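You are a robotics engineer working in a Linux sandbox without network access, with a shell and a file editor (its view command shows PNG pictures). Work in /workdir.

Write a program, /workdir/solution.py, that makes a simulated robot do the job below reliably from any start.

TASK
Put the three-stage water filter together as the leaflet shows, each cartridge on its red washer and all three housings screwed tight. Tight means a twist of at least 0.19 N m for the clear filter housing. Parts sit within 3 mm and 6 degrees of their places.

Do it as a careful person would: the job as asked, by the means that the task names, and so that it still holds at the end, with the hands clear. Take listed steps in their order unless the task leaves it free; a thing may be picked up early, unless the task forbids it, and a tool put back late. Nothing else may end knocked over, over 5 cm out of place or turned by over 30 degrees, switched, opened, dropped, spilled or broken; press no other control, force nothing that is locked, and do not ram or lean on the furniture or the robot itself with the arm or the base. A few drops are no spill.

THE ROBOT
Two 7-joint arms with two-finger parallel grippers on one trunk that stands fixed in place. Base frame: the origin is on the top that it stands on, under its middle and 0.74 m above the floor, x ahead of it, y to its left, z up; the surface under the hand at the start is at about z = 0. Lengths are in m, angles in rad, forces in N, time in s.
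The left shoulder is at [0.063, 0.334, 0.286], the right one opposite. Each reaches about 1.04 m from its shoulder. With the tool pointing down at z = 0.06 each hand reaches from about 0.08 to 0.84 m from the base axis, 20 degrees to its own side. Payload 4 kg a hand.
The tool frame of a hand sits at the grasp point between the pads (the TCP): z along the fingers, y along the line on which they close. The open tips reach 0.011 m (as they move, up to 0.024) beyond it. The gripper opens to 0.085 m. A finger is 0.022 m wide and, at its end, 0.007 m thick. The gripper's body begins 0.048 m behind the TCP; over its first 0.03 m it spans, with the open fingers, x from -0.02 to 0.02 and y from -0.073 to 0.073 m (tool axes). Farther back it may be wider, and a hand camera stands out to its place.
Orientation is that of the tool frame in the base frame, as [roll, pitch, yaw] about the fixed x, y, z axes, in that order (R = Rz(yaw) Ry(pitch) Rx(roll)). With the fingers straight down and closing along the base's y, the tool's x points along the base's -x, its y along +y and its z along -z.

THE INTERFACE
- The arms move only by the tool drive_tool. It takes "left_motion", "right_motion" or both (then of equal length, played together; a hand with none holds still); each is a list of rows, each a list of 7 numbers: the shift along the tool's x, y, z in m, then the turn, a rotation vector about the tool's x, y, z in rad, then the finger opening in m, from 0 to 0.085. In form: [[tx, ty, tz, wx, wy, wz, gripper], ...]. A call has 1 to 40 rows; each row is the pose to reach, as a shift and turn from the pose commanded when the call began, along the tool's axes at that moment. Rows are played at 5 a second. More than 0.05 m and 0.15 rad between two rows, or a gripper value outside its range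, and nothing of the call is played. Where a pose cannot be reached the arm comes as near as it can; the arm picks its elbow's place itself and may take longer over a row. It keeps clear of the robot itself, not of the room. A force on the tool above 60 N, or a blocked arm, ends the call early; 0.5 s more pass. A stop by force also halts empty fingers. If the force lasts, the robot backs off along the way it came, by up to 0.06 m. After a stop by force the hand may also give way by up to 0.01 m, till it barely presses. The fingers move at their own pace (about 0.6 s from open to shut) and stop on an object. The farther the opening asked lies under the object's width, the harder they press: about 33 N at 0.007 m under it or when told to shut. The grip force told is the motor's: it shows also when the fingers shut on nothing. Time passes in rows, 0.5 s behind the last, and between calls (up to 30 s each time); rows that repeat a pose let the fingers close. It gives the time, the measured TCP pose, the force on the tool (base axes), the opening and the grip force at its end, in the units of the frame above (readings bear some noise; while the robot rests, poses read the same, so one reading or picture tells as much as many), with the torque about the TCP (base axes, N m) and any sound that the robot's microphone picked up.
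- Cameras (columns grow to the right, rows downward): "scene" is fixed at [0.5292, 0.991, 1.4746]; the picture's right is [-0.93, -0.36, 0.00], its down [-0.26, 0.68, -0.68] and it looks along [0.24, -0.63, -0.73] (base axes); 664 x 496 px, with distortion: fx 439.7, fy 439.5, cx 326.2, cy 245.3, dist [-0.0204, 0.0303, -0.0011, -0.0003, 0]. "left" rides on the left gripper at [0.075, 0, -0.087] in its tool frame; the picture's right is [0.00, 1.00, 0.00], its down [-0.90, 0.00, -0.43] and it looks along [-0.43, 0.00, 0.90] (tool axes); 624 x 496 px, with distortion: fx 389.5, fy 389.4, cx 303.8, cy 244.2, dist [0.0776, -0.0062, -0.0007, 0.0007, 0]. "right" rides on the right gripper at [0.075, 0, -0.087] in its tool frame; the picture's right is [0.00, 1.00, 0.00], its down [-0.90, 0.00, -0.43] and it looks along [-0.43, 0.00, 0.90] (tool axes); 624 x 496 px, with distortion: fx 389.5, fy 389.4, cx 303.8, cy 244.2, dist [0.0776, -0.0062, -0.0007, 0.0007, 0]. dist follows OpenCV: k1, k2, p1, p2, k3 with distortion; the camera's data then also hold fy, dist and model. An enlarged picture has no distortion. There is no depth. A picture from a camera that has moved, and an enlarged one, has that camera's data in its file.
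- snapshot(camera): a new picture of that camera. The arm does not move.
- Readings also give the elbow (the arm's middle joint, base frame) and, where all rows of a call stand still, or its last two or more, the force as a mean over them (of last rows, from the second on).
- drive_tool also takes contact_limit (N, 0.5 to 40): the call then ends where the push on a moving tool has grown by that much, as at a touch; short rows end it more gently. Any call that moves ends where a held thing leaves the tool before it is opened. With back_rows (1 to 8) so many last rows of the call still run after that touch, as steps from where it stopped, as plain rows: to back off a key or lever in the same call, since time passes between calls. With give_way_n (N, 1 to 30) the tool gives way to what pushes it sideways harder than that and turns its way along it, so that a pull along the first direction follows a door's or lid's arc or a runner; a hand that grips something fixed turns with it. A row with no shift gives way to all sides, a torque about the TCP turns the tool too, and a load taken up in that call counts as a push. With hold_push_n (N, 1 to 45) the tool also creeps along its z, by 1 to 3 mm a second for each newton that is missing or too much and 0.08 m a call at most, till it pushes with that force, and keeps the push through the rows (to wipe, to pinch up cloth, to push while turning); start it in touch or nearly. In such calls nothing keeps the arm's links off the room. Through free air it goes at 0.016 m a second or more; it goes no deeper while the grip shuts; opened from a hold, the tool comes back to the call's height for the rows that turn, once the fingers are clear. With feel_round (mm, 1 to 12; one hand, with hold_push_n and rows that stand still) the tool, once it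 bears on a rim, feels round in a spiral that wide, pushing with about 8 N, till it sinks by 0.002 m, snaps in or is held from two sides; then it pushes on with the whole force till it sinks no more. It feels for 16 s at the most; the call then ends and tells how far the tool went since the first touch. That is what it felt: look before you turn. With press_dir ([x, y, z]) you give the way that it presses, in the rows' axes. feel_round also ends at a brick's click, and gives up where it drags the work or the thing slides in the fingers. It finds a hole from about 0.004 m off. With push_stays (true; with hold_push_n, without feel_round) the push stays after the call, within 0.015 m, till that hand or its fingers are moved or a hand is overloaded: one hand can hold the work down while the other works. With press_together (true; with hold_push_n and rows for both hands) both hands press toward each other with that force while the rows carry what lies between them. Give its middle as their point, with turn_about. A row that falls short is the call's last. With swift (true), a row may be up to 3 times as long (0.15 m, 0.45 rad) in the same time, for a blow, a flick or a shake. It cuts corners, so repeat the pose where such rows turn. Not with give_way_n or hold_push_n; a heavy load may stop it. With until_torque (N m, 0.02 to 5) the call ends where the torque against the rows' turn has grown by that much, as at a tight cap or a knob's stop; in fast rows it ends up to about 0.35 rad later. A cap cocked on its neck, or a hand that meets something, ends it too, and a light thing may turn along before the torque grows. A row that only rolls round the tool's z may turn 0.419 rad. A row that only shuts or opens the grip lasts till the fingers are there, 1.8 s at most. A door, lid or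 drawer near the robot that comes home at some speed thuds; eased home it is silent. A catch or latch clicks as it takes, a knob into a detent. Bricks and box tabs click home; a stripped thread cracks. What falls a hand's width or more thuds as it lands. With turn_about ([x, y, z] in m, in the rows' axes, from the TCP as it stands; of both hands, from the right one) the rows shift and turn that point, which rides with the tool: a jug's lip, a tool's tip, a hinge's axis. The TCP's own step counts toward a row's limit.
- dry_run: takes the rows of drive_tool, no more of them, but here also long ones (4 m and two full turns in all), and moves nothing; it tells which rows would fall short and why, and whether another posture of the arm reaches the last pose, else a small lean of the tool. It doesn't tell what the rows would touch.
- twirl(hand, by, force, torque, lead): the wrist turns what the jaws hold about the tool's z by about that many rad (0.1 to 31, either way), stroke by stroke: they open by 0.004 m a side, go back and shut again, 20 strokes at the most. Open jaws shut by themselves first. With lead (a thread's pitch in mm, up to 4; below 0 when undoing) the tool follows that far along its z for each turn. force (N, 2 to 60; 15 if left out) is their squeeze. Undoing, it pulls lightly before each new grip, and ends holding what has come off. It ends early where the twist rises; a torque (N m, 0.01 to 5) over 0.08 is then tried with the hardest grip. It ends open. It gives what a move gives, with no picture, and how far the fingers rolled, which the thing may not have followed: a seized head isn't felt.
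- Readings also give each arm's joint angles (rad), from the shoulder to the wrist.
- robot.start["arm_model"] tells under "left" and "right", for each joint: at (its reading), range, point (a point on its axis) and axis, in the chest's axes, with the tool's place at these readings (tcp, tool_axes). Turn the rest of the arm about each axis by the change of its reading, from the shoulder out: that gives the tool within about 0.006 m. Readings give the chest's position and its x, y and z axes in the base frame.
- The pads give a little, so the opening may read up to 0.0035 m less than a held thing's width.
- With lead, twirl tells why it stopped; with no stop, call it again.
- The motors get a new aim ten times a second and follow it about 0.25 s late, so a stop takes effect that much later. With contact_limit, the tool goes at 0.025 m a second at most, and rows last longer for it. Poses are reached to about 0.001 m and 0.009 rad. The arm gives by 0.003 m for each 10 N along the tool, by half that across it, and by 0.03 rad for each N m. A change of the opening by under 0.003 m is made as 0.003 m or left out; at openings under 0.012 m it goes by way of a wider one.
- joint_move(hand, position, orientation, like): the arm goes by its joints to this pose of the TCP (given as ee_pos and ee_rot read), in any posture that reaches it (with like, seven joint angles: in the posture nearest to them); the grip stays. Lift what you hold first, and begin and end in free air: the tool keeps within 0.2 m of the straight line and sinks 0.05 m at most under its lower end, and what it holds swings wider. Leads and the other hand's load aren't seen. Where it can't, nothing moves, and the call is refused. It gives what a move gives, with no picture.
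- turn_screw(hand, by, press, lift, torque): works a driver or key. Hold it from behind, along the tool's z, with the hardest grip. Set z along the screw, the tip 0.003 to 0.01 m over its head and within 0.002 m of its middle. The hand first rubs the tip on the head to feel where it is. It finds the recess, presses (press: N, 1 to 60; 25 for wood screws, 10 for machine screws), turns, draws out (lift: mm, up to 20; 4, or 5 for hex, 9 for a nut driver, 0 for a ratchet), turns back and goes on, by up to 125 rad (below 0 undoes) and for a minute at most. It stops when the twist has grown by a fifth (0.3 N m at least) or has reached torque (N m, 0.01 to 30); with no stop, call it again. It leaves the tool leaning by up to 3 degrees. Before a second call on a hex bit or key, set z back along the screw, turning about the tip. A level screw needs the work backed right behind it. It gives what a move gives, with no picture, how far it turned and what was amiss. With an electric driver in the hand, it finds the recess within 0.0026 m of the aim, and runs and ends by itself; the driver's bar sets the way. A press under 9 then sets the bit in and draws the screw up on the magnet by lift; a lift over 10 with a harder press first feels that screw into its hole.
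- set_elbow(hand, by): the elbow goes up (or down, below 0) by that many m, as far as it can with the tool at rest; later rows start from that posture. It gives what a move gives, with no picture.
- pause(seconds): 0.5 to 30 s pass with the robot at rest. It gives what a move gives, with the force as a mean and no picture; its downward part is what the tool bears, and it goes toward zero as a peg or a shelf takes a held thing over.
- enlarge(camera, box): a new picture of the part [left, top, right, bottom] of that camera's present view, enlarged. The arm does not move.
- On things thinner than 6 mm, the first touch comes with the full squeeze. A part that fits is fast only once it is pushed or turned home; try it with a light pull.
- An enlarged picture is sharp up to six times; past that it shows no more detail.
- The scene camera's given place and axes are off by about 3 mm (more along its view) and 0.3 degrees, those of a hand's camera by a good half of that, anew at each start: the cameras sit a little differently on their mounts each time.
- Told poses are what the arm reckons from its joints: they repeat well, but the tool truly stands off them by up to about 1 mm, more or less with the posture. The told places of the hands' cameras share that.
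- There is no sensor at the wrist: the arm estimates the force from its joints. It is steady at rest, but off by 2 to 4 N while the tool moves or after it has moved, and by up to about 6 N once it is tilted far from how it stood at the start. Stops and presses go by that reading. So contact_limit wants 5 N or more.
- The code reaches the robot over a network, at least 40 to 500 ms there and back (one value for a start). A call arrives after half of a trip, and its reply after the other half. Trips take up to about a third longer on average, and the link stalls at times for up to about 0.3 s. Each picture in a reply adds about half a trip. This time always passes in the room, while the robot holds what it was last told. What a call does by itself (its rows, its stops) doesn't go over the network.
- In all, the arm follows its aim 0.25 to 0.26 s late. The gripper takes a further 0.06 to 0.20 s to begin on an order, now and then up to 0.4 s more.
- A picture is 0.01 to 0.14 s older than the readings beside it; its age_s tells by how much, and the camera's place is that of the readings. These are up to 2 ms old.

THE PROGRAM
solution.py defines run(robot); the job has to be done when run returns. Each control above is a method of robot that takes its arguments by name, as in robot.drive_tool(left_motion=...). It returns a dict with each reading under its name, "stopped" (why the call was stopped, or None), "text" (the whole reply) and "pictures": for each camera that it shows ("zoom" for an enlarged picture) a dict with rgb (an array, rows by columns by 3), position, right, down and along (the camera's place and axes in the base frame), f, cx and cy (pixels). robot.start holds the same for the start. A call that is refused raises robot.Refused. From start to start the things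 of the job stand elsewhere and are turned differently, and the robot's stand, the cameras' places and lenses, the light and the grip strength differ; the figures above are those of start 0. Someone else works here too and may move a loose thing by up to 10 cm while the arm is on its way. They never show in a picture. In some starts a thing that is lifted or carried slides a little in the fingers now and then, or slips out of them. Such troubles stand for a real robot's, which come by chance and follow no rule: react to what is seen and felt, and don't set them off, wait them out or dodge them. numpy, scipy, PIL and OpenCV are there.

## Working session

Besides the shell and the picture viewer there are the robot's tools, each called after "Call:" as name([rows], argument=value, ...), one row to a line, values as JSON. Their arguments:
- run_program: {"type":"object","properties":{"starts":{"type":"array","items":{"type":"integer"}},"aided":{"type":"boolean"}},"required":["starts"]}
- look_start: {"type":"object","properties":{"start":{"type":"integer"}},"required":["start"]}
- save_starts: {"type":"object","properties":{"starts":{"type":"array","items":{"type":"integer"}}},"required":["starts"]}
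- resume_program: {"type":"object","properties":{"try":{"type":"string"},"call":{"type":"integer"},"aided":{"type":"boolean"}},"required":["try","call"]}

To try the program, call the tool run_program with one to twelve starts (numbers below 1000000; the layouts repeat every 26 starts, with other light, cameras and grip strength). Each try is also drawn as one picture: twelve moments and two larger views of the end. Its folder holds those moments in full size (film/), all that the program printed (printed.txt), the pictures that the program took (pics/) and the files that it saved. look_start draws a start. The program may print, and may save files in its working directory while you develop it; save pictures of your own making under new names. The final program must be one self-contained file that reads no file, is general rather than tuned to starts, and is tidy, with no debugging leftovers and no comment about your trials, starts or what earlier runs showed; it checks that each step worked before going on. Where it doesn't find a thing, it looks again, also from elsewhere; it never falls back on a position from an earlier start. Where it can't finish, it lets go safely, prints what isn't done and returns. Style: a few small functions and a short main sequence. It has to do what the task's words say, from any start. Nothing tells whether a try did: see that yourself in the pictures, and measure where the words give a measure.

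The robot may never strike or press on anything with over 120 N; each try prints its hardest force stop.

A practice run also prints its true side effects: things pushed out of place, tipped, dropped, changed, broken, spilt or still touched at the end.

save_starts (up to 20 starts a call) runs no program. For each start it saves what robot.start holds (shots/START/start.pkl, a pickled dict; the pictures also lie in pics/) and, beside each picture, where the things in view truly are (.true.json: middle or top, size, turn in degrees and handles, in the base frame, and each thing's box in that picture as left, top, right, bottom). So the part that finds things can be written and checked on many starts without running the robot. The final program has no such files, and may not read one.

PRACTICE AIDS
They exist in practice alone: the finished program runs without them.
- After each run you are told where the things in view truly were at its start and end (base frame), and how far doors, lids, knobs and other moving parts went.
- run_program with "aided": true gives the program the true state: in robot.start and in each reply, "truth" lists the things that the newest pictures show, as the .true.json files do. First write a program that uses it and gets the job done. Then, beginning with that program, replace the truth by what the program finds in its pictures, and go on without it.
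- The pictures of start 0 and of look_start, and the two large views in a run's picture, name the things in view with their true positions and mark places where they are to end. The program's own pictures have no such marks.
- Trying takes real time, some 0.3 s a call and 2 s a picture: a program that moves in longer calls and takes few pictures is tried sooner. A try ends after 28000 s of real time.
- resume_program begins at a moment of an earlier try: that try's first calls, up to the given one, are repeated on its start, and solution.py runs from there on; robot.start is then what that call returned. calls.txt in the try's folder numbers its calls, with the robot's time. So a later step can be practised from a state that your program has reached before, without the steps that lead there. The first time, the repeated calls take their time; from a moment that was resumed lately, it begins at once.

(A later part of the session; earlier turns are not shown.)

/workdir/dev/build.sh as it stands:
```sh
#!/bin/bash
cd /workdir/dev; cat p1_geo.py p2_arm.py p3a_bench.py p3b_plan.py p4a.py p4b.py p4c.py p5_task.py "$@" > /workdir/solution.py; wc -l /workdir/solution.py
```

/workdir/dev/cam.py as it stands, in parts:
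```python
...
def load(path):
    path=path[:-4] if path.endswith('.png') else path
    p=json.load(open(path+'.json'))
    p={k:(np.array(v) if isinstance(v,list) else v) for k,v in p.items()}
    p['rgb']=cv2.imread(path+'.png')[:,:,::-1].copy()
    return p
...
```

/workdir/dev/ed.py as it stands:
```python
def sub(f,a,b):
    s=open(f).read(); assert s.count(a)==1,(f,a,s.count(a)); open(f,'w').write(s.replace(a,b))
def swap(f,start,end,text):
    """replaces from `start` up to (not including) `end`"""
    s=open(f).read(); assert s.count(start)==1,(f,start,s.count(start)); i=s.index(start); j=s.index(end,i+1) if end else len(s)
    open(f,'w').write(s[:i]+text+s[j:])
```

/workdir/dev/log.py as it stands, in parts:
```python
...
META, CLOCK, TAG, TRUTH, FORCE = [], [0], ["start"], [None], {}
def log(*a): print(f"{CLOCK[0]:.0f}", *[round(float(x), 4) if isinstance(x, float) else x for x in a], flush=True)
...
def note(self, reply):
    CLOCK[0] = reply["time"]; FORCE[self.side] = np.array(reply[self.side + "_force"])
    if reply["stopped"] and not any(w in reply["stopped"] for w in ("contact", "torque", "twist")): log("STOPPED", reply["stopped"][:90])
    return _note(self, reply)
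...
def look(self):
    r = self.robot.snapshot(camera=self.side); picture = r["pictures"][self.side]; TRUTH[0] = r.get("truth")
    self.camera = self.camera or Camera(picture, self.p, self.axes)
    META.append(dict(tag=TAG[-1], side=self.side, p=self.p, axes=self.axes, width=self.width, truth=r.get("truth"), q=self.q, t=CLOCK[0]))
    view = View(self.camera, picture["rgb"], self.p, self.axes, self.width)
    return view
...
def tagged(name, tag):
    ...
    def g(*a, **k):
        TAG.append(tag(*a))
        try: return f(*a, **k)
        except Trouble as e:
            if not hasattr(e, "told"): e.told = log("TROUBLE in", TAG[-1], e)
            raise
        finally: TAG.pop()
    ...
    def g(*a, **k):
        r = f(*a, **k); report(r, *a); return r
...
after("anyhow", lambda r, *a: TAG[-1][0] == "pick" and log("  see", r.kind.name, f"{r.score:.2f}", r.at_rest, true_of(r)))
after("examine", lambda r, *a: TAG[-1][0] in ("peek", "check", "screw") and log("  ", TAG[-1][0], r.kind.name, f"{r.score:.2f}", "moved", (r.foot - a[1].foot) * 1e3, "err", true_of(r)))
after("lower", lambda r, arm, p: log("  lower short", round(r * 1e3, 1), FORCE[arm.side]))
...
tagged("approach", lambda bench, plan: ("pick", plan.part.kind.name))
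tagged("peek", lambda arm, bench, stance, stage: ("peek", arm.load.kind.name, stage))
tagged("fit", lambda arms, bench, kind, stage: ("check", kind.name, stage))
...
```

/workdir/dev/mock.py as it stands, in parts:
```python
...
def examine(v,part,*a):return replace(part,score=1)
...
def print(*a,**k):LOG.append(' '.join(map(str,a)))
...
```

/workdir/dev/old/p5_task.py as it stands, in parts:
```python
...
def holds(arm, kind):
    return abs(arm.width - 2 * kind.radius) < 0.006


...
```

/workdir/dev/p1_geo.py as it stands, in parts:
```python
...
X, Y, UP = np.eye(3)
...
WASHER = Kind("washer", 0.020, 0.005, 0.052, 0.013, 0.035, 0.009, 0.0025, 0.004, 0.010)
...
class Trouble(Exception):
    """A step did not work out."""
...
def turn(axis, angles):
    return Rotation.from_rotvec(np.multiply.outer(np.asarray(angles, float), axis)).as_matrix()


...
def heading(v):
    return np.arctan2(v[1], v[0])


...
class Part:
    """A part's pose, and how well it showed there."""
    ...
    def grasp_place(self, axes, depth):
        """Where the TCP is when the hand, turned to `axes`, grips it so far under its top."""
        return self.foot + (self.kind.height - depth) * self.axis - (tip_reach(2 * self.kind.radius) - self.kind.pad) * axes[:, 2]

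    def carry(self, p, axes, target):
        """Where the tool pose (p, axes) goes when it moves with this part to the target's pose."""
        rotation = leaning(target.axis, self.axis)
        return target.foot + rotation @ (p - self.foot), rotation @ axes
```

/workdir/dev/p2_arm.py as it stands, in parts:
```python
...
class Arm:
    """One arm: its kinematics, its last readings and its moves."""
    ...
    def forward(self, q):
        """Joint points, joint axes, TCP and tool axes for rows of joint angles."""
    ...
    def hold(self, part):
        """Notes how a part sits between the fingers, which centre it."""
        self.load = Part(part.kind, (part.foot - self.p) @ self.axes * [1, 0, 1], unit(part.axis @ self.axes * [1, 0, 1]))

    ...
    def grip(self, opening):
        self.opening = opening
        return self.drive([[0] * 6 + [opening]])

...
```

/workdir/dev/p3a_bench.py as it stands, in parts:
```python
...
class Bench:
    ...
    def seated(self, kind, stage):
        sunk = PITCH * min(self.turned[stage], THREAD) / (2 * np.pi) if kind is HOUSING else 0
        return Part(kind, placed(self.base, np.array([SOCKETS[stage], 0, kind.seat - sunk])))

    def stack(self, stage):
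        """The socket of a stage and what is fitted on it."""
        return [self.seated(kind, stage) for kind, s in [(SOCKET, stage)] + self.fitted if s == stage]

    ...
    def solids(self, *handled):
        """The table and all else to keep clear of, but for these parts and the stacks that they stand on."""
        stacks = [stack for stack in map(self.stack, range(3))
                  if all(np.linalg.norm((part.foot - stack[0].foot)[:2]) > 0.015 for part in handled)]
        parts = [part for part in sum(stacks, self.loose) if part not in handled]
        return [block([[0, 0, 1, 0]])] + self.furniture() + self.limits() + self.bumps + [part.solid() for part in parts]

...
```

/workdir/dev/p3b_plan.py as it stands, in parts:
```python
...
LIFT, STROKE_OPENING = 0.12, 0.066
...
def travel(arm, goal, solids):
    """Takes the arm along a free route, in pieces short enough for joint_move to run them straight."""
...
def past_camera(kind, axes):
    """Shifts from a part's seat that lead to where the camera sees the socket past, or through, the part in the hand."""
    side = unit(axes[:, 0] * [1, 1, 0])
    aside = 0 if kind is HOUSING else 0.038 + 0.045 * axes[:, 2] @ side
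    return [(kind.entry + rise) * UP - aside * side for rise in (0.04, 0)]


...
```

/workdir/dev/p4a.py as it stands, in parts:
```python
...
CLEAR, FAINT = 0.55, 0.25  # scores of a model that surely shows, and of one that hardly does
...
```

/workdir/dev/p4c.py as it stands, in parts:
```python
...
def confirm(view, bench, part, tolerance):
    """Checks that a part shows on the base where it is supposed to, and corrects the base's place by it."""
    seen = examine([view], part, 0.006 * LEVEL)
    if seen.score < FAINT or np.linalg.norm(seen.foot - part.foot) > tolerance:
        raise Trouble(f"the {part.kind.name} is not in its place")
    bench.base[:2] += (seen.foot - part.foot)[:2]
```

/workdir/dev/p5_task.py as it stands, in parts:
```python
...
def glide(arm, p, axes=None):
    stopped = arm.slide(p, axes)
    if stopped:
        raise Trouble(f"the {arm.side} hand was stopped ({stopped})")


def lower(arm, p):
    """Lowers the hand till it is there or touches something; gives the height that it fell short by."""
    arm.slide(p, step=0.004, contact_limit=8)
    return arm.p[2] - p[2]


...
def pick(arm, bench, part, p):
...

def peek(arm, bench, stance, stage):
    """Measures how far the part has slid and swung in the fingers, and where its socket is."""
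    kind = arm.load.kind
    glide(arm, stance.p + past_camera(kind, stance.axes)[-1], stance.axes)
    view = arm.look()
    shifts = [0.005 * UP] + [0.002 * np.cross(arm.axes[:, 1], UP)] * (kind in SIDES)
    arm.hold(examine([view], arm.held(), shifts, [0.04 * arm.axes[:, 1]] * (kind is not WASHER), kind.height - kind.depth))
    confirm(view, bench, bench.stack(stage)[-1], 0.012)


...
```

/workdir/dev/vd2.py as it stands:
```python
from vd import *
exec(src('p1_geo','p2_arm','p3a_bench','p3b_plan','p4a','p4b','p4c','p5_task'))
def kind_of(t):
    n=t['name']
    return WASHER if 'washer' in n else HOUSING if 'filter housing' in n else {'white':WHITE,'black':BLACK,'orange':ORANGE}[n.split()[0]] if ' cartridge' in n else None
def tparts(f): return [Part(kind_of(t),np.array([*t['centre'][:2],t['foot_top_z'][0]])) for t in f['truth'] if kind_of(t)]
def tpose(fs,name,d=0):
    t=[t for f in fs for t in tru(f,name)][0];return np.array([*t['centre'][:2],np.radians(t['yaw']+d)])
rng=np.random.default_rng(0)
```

View /workdir/view/m.png

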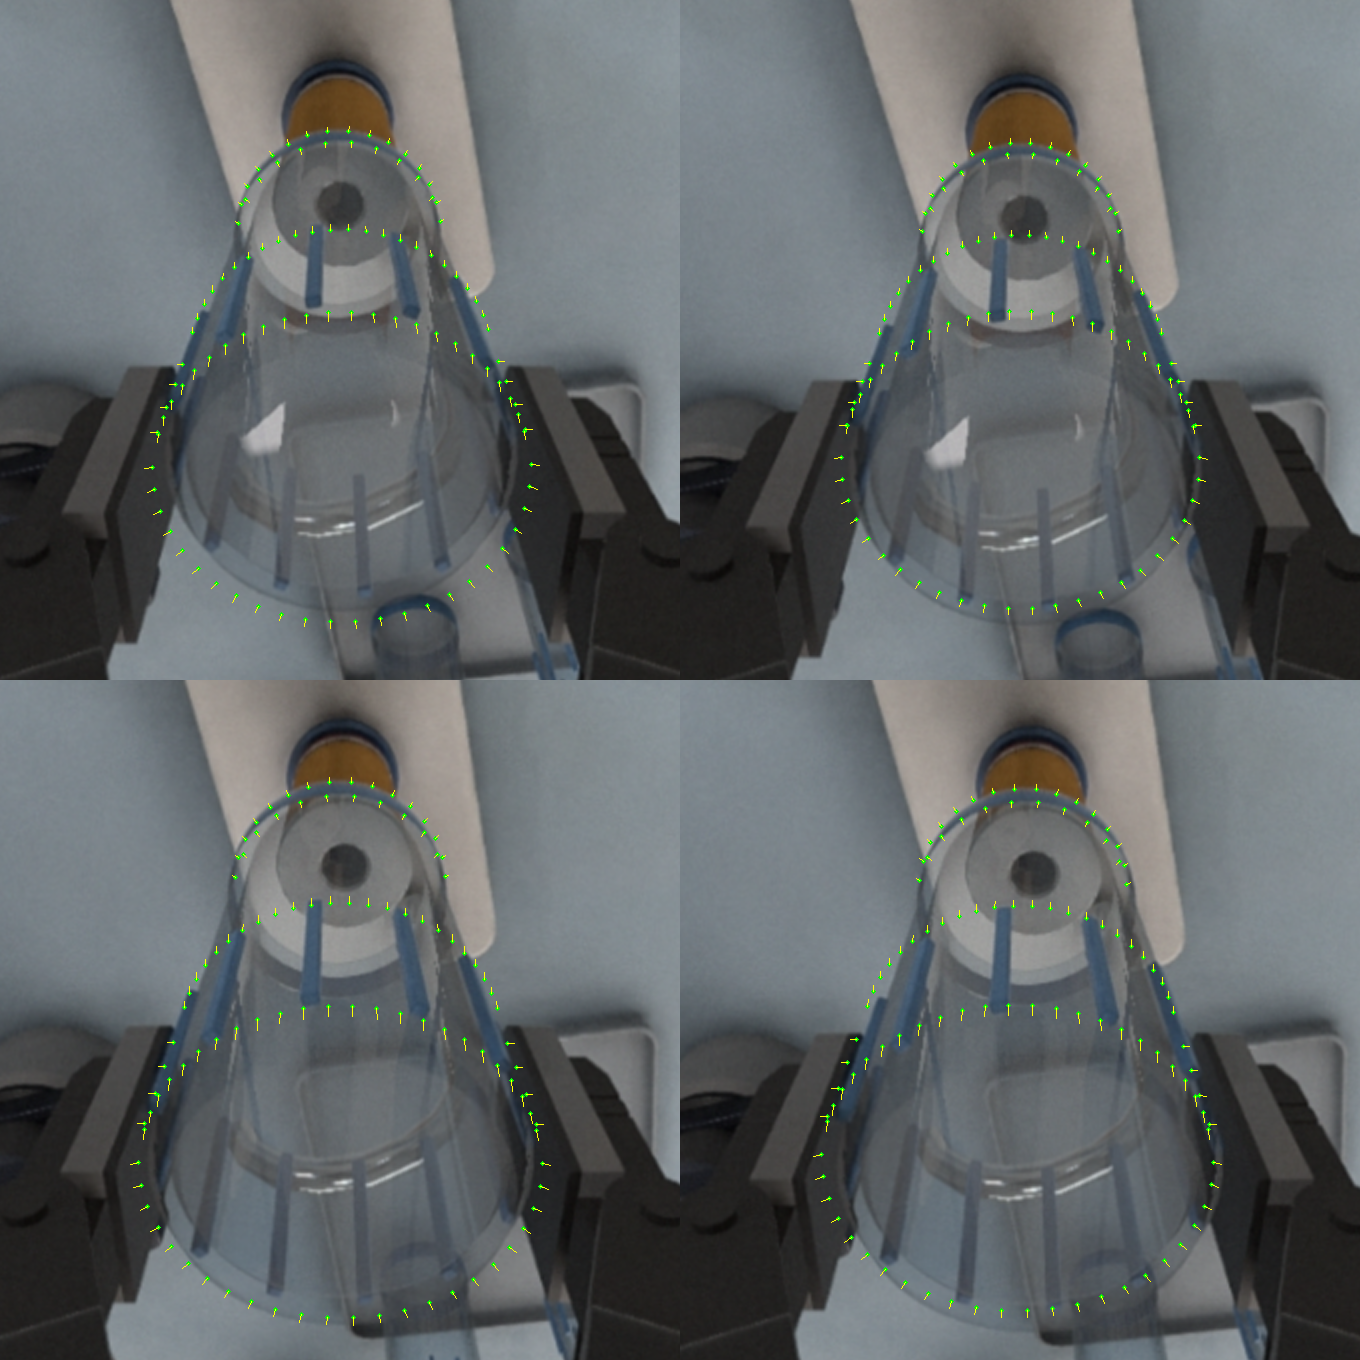

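```bash
cd /workdir/dev; cat > w8.py <<'EOF'
from vd2 import *
D=pickle.load(open('/tmp/peeks.pkl','rb'))
for rng_,low,xr,pr in((.008,.004,.003,.04),(.01,0,.003,.04),(.012,0,.004,.06)):
  for slide in (0,.012):
    R={}
    for r,f,k,T in D:
        if k==WASHER:continue
        A=f['axes'];g=Part(k,f['p']-Part(k,0*UP).grasp_place(A,k.depth));H=turn(UP,heading(A[:,0]))
        if slide:g.foot[2]=T['centre'][2]-k.height/2+slide;g.foot+=H[:,0]*rng.uniform(-.003,.003)
        g.foot[2]-=low
        S=examine([f['view']],g,[rng_*UP,xr*H[:,0]],[pr*A[:,1]],k.height-k.depth)
        e=(S.middle-T['centre'])@H*1e3
        R.setdefault(k.name[:5],[]).append(np.r_[e[0],e[2],np.degrees(S.axis@H)[0]*(T['tilt']<2),((S.foot-T['centre'])@H)[0]*1e3 if T['tilt']<2 else 0,S.score])
    for k in R:
        a=np.array(R[k]);print(rng_,slide,k,'mean',a.mean(0)[:4],'std',a.std(0)[:4],'max',np.abs(a).max(0)[:4],'min %.2f'%a[:,4].min(0))
EOF
OMP_NUM_THREADS=1 python3 w8.py
```

```text
0.008 0 white mean [0.96 1.12 0.51 0.52] std [0.78 0.75 0.38 0.87] max [2.24 3.18 1.36 1.62] min 0.47
0.008 0 black mean [ 0.29 -0.02  0.02  0.27] std [0.73 0.64 0.52 0.59] max [1.79 1.79 1.59 1.55] min 0.66
0.008 0 orang mean [0.23 0.28 0.1  0.11] std [0.49 0.6  0.33 0.57] max [1.49 1.41 0.78 1.48] min 0.72
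0.008 0 housi mean [-0.59 -0.83 -0.41 -0.07] std [0.95 1.04 0.52 0.87] max [2.63 3.14 1.61 2.14] min 0.50
0.008 0.012 white mean [1.19 1.18 0.47 0.78] std [0.74 0.74 0.43 0.88] max [2.8  3.32 1.6  3.01] min 0.47
0.008 0.012 black mean [0.32 0.01 0.03 0.3 ] std [0.75 0.66 0.52 0.59] max [1.82 1.71 1.62 1.58] min 0.65
0.008 0.012 orang mean [0.24 0.28 0.08 0.14] std [0.49 0.59 0.34 0.58] max [1.44 1.4  0.76 1.51] min 0.72
0.008 0.012 housi mean [-0.44 -0.45 -0.42  0.08] std [1.08 1.8  0.61 0.95] max [2.58 5.92 1.6  2.33] min 0.48
0.01 0 white mean [0.95 1.12 0.52 0.5 ] std [0.8  0.77 0.4  0.88] max [2.25 3.31 1.55 1.76] min 0.46
0.01 0 black mean [0.32 0.   0.03 0.29] std [0.73 0.65 0.52 0.59] max [1.79 1.76 1.6  1.55] min 0.66
0.01 0 orang mean [0.25 0.28 0.1  0.13] std [0.51 0.6  0.34 0.59] max [1.51 1.39 0.78 1.5 ] min 0.72
0.01 0 housi mean [-0.6  -0.87 -0.41 -0.08] std [0.96 1.02 0.52 0.89] max [2.56 3.2  1.57 2.13] min 0.49
0.01 0.012 white mean [0.97 3.65 0.21 0.78] std [0.76 6.71 0.91 0.57] max [ 2.2  25.85  2.44  1.68] min 0.11
0.01 0.012 black mean [0.34 0.03 0.03 0.31] std [0.75 0.67 0.52 0.6 ] max [1.82 1.72 1.62 1.59] min 0.64
0.01 0.012 orang mean [0.24 0.28 0.09 0.13] std [0.48 0.59 0.34 0.57] max [1.41 1.36 0.76 1.48] min 0.72
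0.01 0.012 housi mean [-0.34 -0.01 -0.43  0.21] std [1.29 3.46 0.61 1.38] max [ 3.72 17.2   2.07  5.14] min 0.43
0.012 0 white mean [0.95 1.13 0.53 0.49] std [0.81 0.78 0.39 0.9 ] max [2.26 3.31 1.55 1.78] min 0.47
0.012 0 black mean [ 0.3  -0.02  0.01  0.29] std [0.74 0.67 0.52 0.59] max [1.79 1.88 1.59 1.58] min 0.65
0.012 0 orang mean [0.25 0.28 0.1  0.13] std [0.5  0.6  0.34 0.59] max [1.46 1.39 0.78 1.5 ] min 0.72
0.012 0 housi mean [-0.58 -0.84 -0.41 -0.07] std [0.95 1.   0.52 0.87] max [2.64 2.97 1.63 2.13] min 0.50
0.012 0.012 white mean [1.04 2.84 0.35 0.73] std [0.65 6.47 0.69 0.54] max [ 2.23 28.56  1.98  1.5 ] min 0.21
0.012 0.012 black mean [0.33 0.01 0.02 0.31] std [0.75 0.68 0.52 0.59] max [1.81 1.71 1.61 1.61] min 0.65
0.012 0.012 orang mean [0.25 0.29 0.09 0.14] std [0.49 0.6  0.35 0.58] max [1.44 1.38 0.79 1.49] min 0.71
0.012 0.012 housi mean [-0.58 -0.83 -0.41 -0.06] std [0.95 0.99 0.52 0.87] max [2.54 2.97 1.53 2.11] min 0.47
```

```bash
cd /workdir/dev; python3 - <<'EOF'
from ed import *
swap('p5_task.py','def peek','def fit','''def gauge(arm, view):
    """Measures how far the held part has slid and swung in the fingers."""
    held, kind = arm.held(), arm.load.kind
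    if kind is WASHER:
        seen = examine([view], held, [0.005 * UP])
    else:
        shifts, swing = [0.012 * UP, 0.004 * np.cross(arm.axes[:, 1], UP)], [0.06 * arm.axes[:, 1]]
        seen = examine([view], replace(held, foot=held.foot - 0.004 * UP), shifts, swing, kind.height - kind.depth)
    if seen.score > FAINT:
        arm.hold(seen)


def put(arm, part, target):
    """Sets the held part down, feeling for the way in if it catches on something, and lets go."""
    def caught(margin=0.0):
        return arm.holds(kind) and arm.held().foot[2] > target.foot[2] + kind.snag + margin

    kind = part.kind
    p, axes = arm.held().carry(arm.p, arm.axes, target)
    for rise in (kind.entry, kind.entry - 0.003):
        glide(arm, p + rise * UP, axes)
    lower(arm, p - 0.002 * UP)
    if caught():
        gauge(arm, arm.look())
    if caught():
        arm.drive([[0] * 6 + [arm.opening]] * 3, hold_push_n=10, feel_round=4, press_dir=(-UP @ arm.axes).tolist())
    if caught(0.004) or not arm.holds(kind):
        raise Trouble(f"the {kind.name} does not go into its place")
    arm.grip(2 * kind.radius + kind.play)
    arm.load, part.foot, part.axis = None, target.foot, target.axis
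    glide(arm, arm.p + 0.09 * UP)


def deliver(bench, plan, stage):
    """Takes the held part to a stage, or with none to its target; if that fails, it goes back to where it came from."""
    arm, part, kind = plan.arm, plan.part, plan.part.kind
    try:
        glide(arm, arm.p + LIFT * UP)
        travel(arm, plan.put.q, bench.solids(part))
        if stage is not None:
            glide(arm, plan.put.p + past_camera(kind, plan.put.axes)[-1], plan.put.axes)
        view = arm.look()
        gauge(arm, view)
        if stage is not None:
            confirm(view, bench, bench.stack(stage)[-1], 0.012)
        put(arm, part, plan.target if stage is None else bench.seated(kind, stage))
    except Trouble:
        if arm.holds(kind):
            arm.slide(arm.p + max(arm.forward(plan.put.q)[2][0, 2] - arm.p[2], 0) * UP)
            travel(arm, plan.pick.q, bench.solids(part))
            put(arm, part, part)
        elif arm.load:
            part.foot, part.axis = arm.held().foot, arm.held().axis
        raise


''')
sub('log.py','''("contact", "torque", "twist")''','''("contact", "torque", "twist", "changed by as much")''')
sub('log.py','''tagged("peek", lambda arm, bench, stance, stage: ("peek", arm.load.kind.name, stage))''','''tagged("deliver", lambda bench, plan, stage: ("peek", plan.part.kind.name, stage))
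tagged("put", lambda arm, part, target: ("put", part.kind.name))
_drive = Arm.drive
def drive(self, rows, **k):
    p = self.p; r = _drive(self, rows, **k)
    if "feel_round" in k: log("  FEEL", (self.p - p) * 1e3, str(r)[:150])
    return r
Arm.drive = drive''')
sub('log.py','''in ("peek", "check", "screw")''','''in ("peek", "check", "screw", "put")''')
EOF
cat > inject.py <<'EOF'


# ======== dev shim: aims off on purpose
RNG = [None]
_put2 = put
def put(arm, part, target):
    if RNG[0] is None: RNG[0] = np.random.default_rng(int(abs(arm.robot.start["left_ee_pos"][0]) * 1e5))
    if target is not part and TAG[-1][-1] is not None and not getattr(part, "aimed", 0):
        part.aimed = 1
        a, r = RNG[0].uniform(0, 2 * np.pi), RNG[0].uniform(.002, .0045)
        off = r * np.array([np.cos(a), np.sin(a), 0]); log("  OFFSET", off * 1e3, round(r * 1e3, 1))
        _put2(arm, part, replace(target, foot=target.foot + off)); part.foot = target.foot
    else: _put2(arm, part, target)
EOF
cat > drop.py <<'EOF'


# ======== dev shim: lets parts fall on purpose, to practise on toppled ones
RNG, DROPS = [None], []
_deliver2 = deliver
def deliver(bench, plan, stage):
    arm = plan.arm
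    if RNG[0] is None:
        RNG[0] = np.random.default_rng(int(abs(arm.robot.start["left_ee_pos"][0]) * 1e5) + SEED)
        DROPS.extend(RNG[0].choice(g) for g in GROUPS)
    if len(bench.fitted) in DROPS:
        DROPS.remove(len(bench.fitted))
        h = RNG[0].uniform(.06, .12); w = np.append(RNG[0].normal(0, .1, 2), 0)
        arm.slide(arm.p + h * UP, Rotation.from_rotvec(w).as_matrix() @ arm.axes)
        log("  DROP", round(h, 3), np.degrees(w))
        held = arm.held(); o = arm.opening; arm.grip(o + .024); arm.grip(o)
        plan.part.foot, plan.part.axis = held.foot, held.axis
        raise Trouble("dropped on purpose")
    _deliver2(bench, plan, stage)
EOF
./build.sh log.py inject.py; OMP_NUM_THREADS=1 python3 mock.py 3
```

```text
1108 /workdir/solution.py
3 ['The filter is assembled.'] sim 495s calls 312 cpu 10s []
```

Call:
run_program(starts=[17,18,20,21], aided=true)

```text
start 17: the program ran to its end; ended at 839 s after 508 calls; force stops 0; side effects: rack crank was changed; picture: runs/021_start17/film.png
truly, at the start (base frame, m): water filter base middle [0.214, -0.192, 0.106], turned -97.0 degrees; red sealing washer middle [0.146, 0.12, 0.016], turned -91.0 degrees; red sealing washer middle [0.144, 0.05, 0.016], turned -91.0 degrees; white sediment cartridge middle [0.239, 0.119, 0.054], turned -91.0 degrees; black carbon cartridge middle [0.237, 0.049, 0.054], turned -91.0 degrees; orange resin cartridge middle [0.24, 0.189, 0.054], turned -91.0 degrees; clear filter housing middle [0.179, -0.424, 0.065], turned -89.0 degrees; clear filter housing middle [0.27, -0.484, 0.065], turned -89.0 degrees; clear filter housing middle [0.181, -0.548, 0.065], turned -89.0 degrees; water filter leaflet middle [0.506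, -0.233, 0.133], turned -100.0 degrees; rack crank middle [0.3, 0.39, 0.492], turned to 0.0 degrees (shut 0.0, open 1080.0); housing tray middle [0.225, -0.485, 0.007], turned -89.0 degrees
truly, at the end (base frame, m): water filter base middle [0.214, -0.193, 0.106], turned -97.0 degrees; red sealing washer middle [0.207, -0.253, 0.055], turned 118.0 degrees; red sealing washer middle [0.218, -0.168, 0.055], turned 166.0 degrees; white sediment cartridge middle [0.228, -0.083, 0.107], turned 179.0 degrees; black carbon cartridge middle [0.218, -0.167, 0.107], turned -92.0 degrees; orange resin cartridge middle [0.207, -0.253, 0.107], turned 15.0 degrees; clear filter housing middle [0.208, -0.252, 0.101], turned 0.0 degrees; clear filter housing middle [0.217, -0.168, 0.101], turned -2.0 degrees; clear filter housing middle [0.227, -0.084, 0.101], turned 32.0 degrees; rack crank middle [0.344, 0.39, 0.477], turned to 40.2 degrees (shut 0.0, open 1080.0); cartridge tray middle [0.194, 0.119, 0.01], turned -91.0 degrees; water filter leaflet middle [0.506, -0.233, 0.133], turned -100.0 degrees
truly, parts that move: rack crank turns from 0 (shut) to 1080 (open) degrees: 0 at the start, 0 to 40.2 on the way, 40.2 at the end
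ears again, or is held from two sides; the com
767   FEEL [-3.5  0.1 -2.3] stopped in row 3 (right hand): it sank and bears again, or is held from two sides; the commanded pose is now the measured one
769    check housing 0.61 moved [-0.  -1.1  0. ] err [-0.4  0.3 -0. ]
772    screw housing 0.62 moved [-0.3  0.3  0. ] err [-0.7  0.6 -0. ]
772    screw white cartridge 0.70 moved [0.9 0.6 0. ] err [0.2 0.1 0. ]
776   lower short 0.4 [-0.8  1.7  0.9]
837   screwed 8 18.86
The filter is assembled.

start 18: the program ran to its end; ended at 824 s after 418 calls; force stops 0; side effects: none; picture: runs/021_start18/film.png
truly, at the start (base frame, m): water filter base middle [0.212, 0.192, 0.106], turned -91.0 degrees; red sealing washer middle [0.18, 0.585, 0.016], turned -97.0 degrees; red sealing washer middle [0.171, 0.516, 0.016], turned -97.0 degrees; red sealing washer middle [0.162, 0.447, 0.016], turned -97.0 degrees; white sediment cartridge middle [0.263, 0.504, 0.054], turned -97.0 degrees; black carbon cartridge middle [0.254, 0.435, 0.054], turned -97.0 degrees; orange resin cartridge middle [0.272, 0.573, 0.054], turned -97.0 degrees; clear filter housing middle [0.147, -0.051, 0.065], turned -91.0 degrees; clear filter housing middle [0.235, -0.115, 0.065], turned -91.0 degrees; clear filter housing middle [0.144, -0.175, 0.065], turned -91.0 degrees; water filter leaflet middle [0.498, 0.18, 0.133], turned -78.0 degrees; rack crank middle [0.3, 0.79, 0.492], turned to 0.0 degrees (shut 0.0, open 1080.0); cartridge tray middle [0.219, 0.51, 0.01], turned -97.0 degrees; housing tray middle [0.19, -0.114, 0.007], turned -91.0 degrees
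truly, at the end (base frame, m): water filter base middle [0.213, 0.192, 0.106], turned -91.0 degrees; red sealing washer middle [0.212, 0.132, 0.055], turned 142.0 degrees; red sealing washer middle [0.213, 0.218, 0.055], turned 144.0 degrees; red sealing washer middle [0.215, 0.303, 0.055], turned -177.0 degrees; white sediment cartridge middle [0.214, 0.302, 0.107], turned -142.0 degrees; black carbon cartridge middle [0.214, 0.217, 0.107], turned -157.0 degrees; orange resin cartridge middle [0.212, 0.132, 0.107], turned 142.0 degrees; clear filter housing middle [0.212, 0.132, 0.101], turned -140.0 degrees; clear filter housing middle [0.213, 0.217, 0.101], turned 178.0 degrees; clear filter housing middle [0.214, 0.302, 0.101], turned 144.0 degrees; cartridge tray middle [0.219, 0.51, 0.01], turned -97.0 degrees; water filter leaflet middle [0.498, 0.18, 0.133], turned -78.0 degrees
truly, parts that move: rack crank turns from 0 (shut) to 1080 (open) degrees: 0 at the start, 0 to 0 on the way, 0 at the end
k housing 0.68 moved [ 0.  -0.1  2.7] err [-0.1  1.  -2.1]
718    peek white cartridge 0.70 moved [-0.9 -0.7  0. ] err [ 0.3 -0.1  0. ]
718   OFFSET [-1.   4.3  0. ] 4.4
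728   lower short 3.8 [0.8 1.4 3. ]
731    check housing 0.59 moved [0.1 0.4 0. ] err [0.3 0.3 0. ]
741    screw housing 0.67 moved [-0.5  0.2  0. ] err [-0.1  0.5  0. ]
741    screw white cartridge 0.84 moved [0.1 0.7 0. ] err [-0.   1.2  0. ]
746   lower short -1.0 [2.1 2.8 0.7]
818   screwed 8 18.81
The filter is assembled.

start 20: the program ran to its end; ended at 702 s after 382 calls; force stops 0; side effects: none; picture: runs/021_start20/film.png
truly, at the start (base frame, m): water filter base middle [0.219, -0.209, 0.106], turned -90.0 degrees; red sealing washer middle [0.167, 0.116, 0.016], turned -88.0 degrees; red sealing washer middle [0.169, 0.047, 0.016], turned -88.0 degrees; white sediment cartridge middle [0.26, 0.12, 0.054], turned -88.0 degrees; orange resin cartridge middle [0.257, 0.19, 0.054], turned -88.0 degrees; clear filter housing middle [0.165, -0.44, 0.065], turned -96.0 degrees; clear filter housing middle [0.248, -0.511, 0.065], turned -96.0 degrees; clear filter housing middle [0.152, -0.563, 0.065], turned -96.0 degrees; housing tray middle [0.203, -0.506, 0.007], turned -96.0 degrees; water filter leaflet middle [0.518, -0.296, 0.133], turned -86.0 degrees; rack crank middle [0.3, 0.39, 0.492], turned to 0.0 degrees (shut 0.0, open 1080.0)
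truly, at the end (base frame, m): water filter base middle [0.219, -0.209, 0.106], turned -90.0 degrees; red sealing washer middle [0.219, -0.268, 0.055], turned 93.0 degrees; red sealing washer middle [0.22, -0.184, 0.055], turned 60.0 degrees; red sealing washer middle [0.22, -0.099, 0.055], turned -105.0 degrees; white sediment cartridge middle [0.22, -0.099, 0.107], turned -88.0 degrees; black carbon cartridge middle [0.22, -0.184, 0.107], turned -87.0 degrees; orange resin cartridge middle [0.218, -0.269, 0.107], turned 17.0 degrees; clear filter housing middle [0.219, -0.269, 0.101], turned -6.0 degrees; clear filter housing middle [0.219, -0.184, 0.101], turned -3.0 degrees; clear filter housing middle [0.22, -0.099, 0.101], turned 25.0 degrees; cartridge tray middle [0.215, 0.118, 0.01], turned -88.0 degrees; housing tray middle [0.203, -0.506, 0.007], turned -96.0 degrees; water filter leaflet middle [0.518, -0.296, 0.133], turned -86.0 degrees
truly, parts that move: rack crank turns from 0 (shut) to 1080 (open) degrees: 0 at the start, 0 to 0 on the way, 0 at the end
k housing 0.70 moved [0.4 0.7 3.4] err [0.9 0.2 0.6]
608    peek white cartridge 0.74 moved [-0.1  1.   0. ] err [1.2 0.  0. ]
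608   OFFSET [ 2.  -0.7  0. ] 2.2
617   lower short 2.2 [-2.   2.2 -2.9]
620    check housing 0.68 moved [-0.1 -0.7  0. ] err [ 0.1 -0.7  0. ]
633    screw housing 0.67 moved [-0.2  1.   0. ] err [-0.1  0.3  0. ]
633    screw white cartridge 0.72 moved [0.3 0.1 0. ] err [0.2 0.4 0. ]
637   lower short -0.5 [-0.3  1.   1.6]
700   screwed 8 18.99
The filter is assembled.

start 21: the program ran to its end; ended at 621 s after 366 calls; force stops 0; side effects: none; picture: runs/021_start21/film.png
truly, at the start (base frame, m): water filter base middle [0.23, 0.218, 0.106], turned -102.0 degrees; red sealing washer middle [0.16, 0.591, 0.016], turned -91.0 degrees; red sealing washer middle [0.159, 0.521, 0.016], turned -91.0 degrees; red sealing washer middle [0.158, 0.451, 0.016], turned -91.0 degrees; white sediment cartridge middle [0.252, 0.519, 0.054], turned -91.0 degrees; black carbon cartridge middle [0.251, 0.449, 0.054], turned -91.0 degrees; orange resin cartridge middle [0.253, 0.589, 0.054], turned -91.0 degrees; clear filter housing middle [0.135, -0.033, 0.065], turned -90.0 degrees; clear filter housing middle [0.225, -0.095, 0.065], turned -90.0 degrees; clear filter housing middle [0.135, -0.157, 0.065], turned -90.0 degrees; water filter leaflet middle [0.471, 0.274, 0.133], turned -102.0 degrees; rack crank middle [0.3, 0.79, 0.492], turned to 0.0 degrees (shut 0.0, open 1080.0); housing tray middle [0.18, -0.095, 0.007], turned -90.0 degrees; cartridge tray middle [0.207, 0.52, 0.01], turned -91.0 degrees
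truly, at the end (base frame, m): water filter base middle [0.23, 0.219, 0.106], turned -102.0 degrees; red sealing washer middle [0.218, 0.16, 0.055], turned 150.0 degrees; red sealing washer middle [0.235, 0.242, 0.055], turned 148.0 degrees; red sealing washer middle [0.253, 0.326, 0.055], turned 163.0 degrees; white sediment cartridge middle [0.253, 0.326, 0.107], turned -180.0 degrees; black carbon cartridge middle [0.235, 0.244, 0.107], turned -151.0 degrees; orange resin cartridge middle [0.217, 0.159, 0.107], turned 118.0 degrees; clear filter housing middle [0.217, 0.16, 0.101], turned 16.0 degrees; clear filter housing middle [0.235, 0.243, 0.101], turned -179.0 degrees; clear filter housing middle [0.253, 0.326, 0.101], turned 150.0 degrees; water filter leaflet middle [0.471, 0.274, 0.133], turned -102.0 degrees; cartridge tray middle [0.207, 0.52, 0.01], turned -91.0 degrees
truly, parts that move: rack crank turns from 0 (shut) to 1080 (open) degrees: 0 at the start, 0 to 0 on the way, 0 at the end
ing 0.69 moved [ 0.2 -0.7  4. ] err [ 0.3  0.1 -0.2]
535    peek white cartridge 0.67 moved [ 0.1 -2.1  0. ] err [ 0.5 -0.8  0. ]
535   OFFSET [-0.3  2.4  0. ] 2.4
543   lower short 2.5 [-1.3 -2.1  1.9]
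546    check housing 0.63 moved [0.1 1.  0. ] err [0.5 0.2 0. ]
554    screw housing 0.63 moved [-1.   0.5  0. ] err [-0.5  0.7  0. ]
554    screw white cartridge 0.81 moved [ 0.6 -0.7  0. ] err [0.1 0.1 0. ]
558   lower short -0.4 [-1.1 -0.2  3.5]
619   screwed 8 18.86
The filter is assembled.
```

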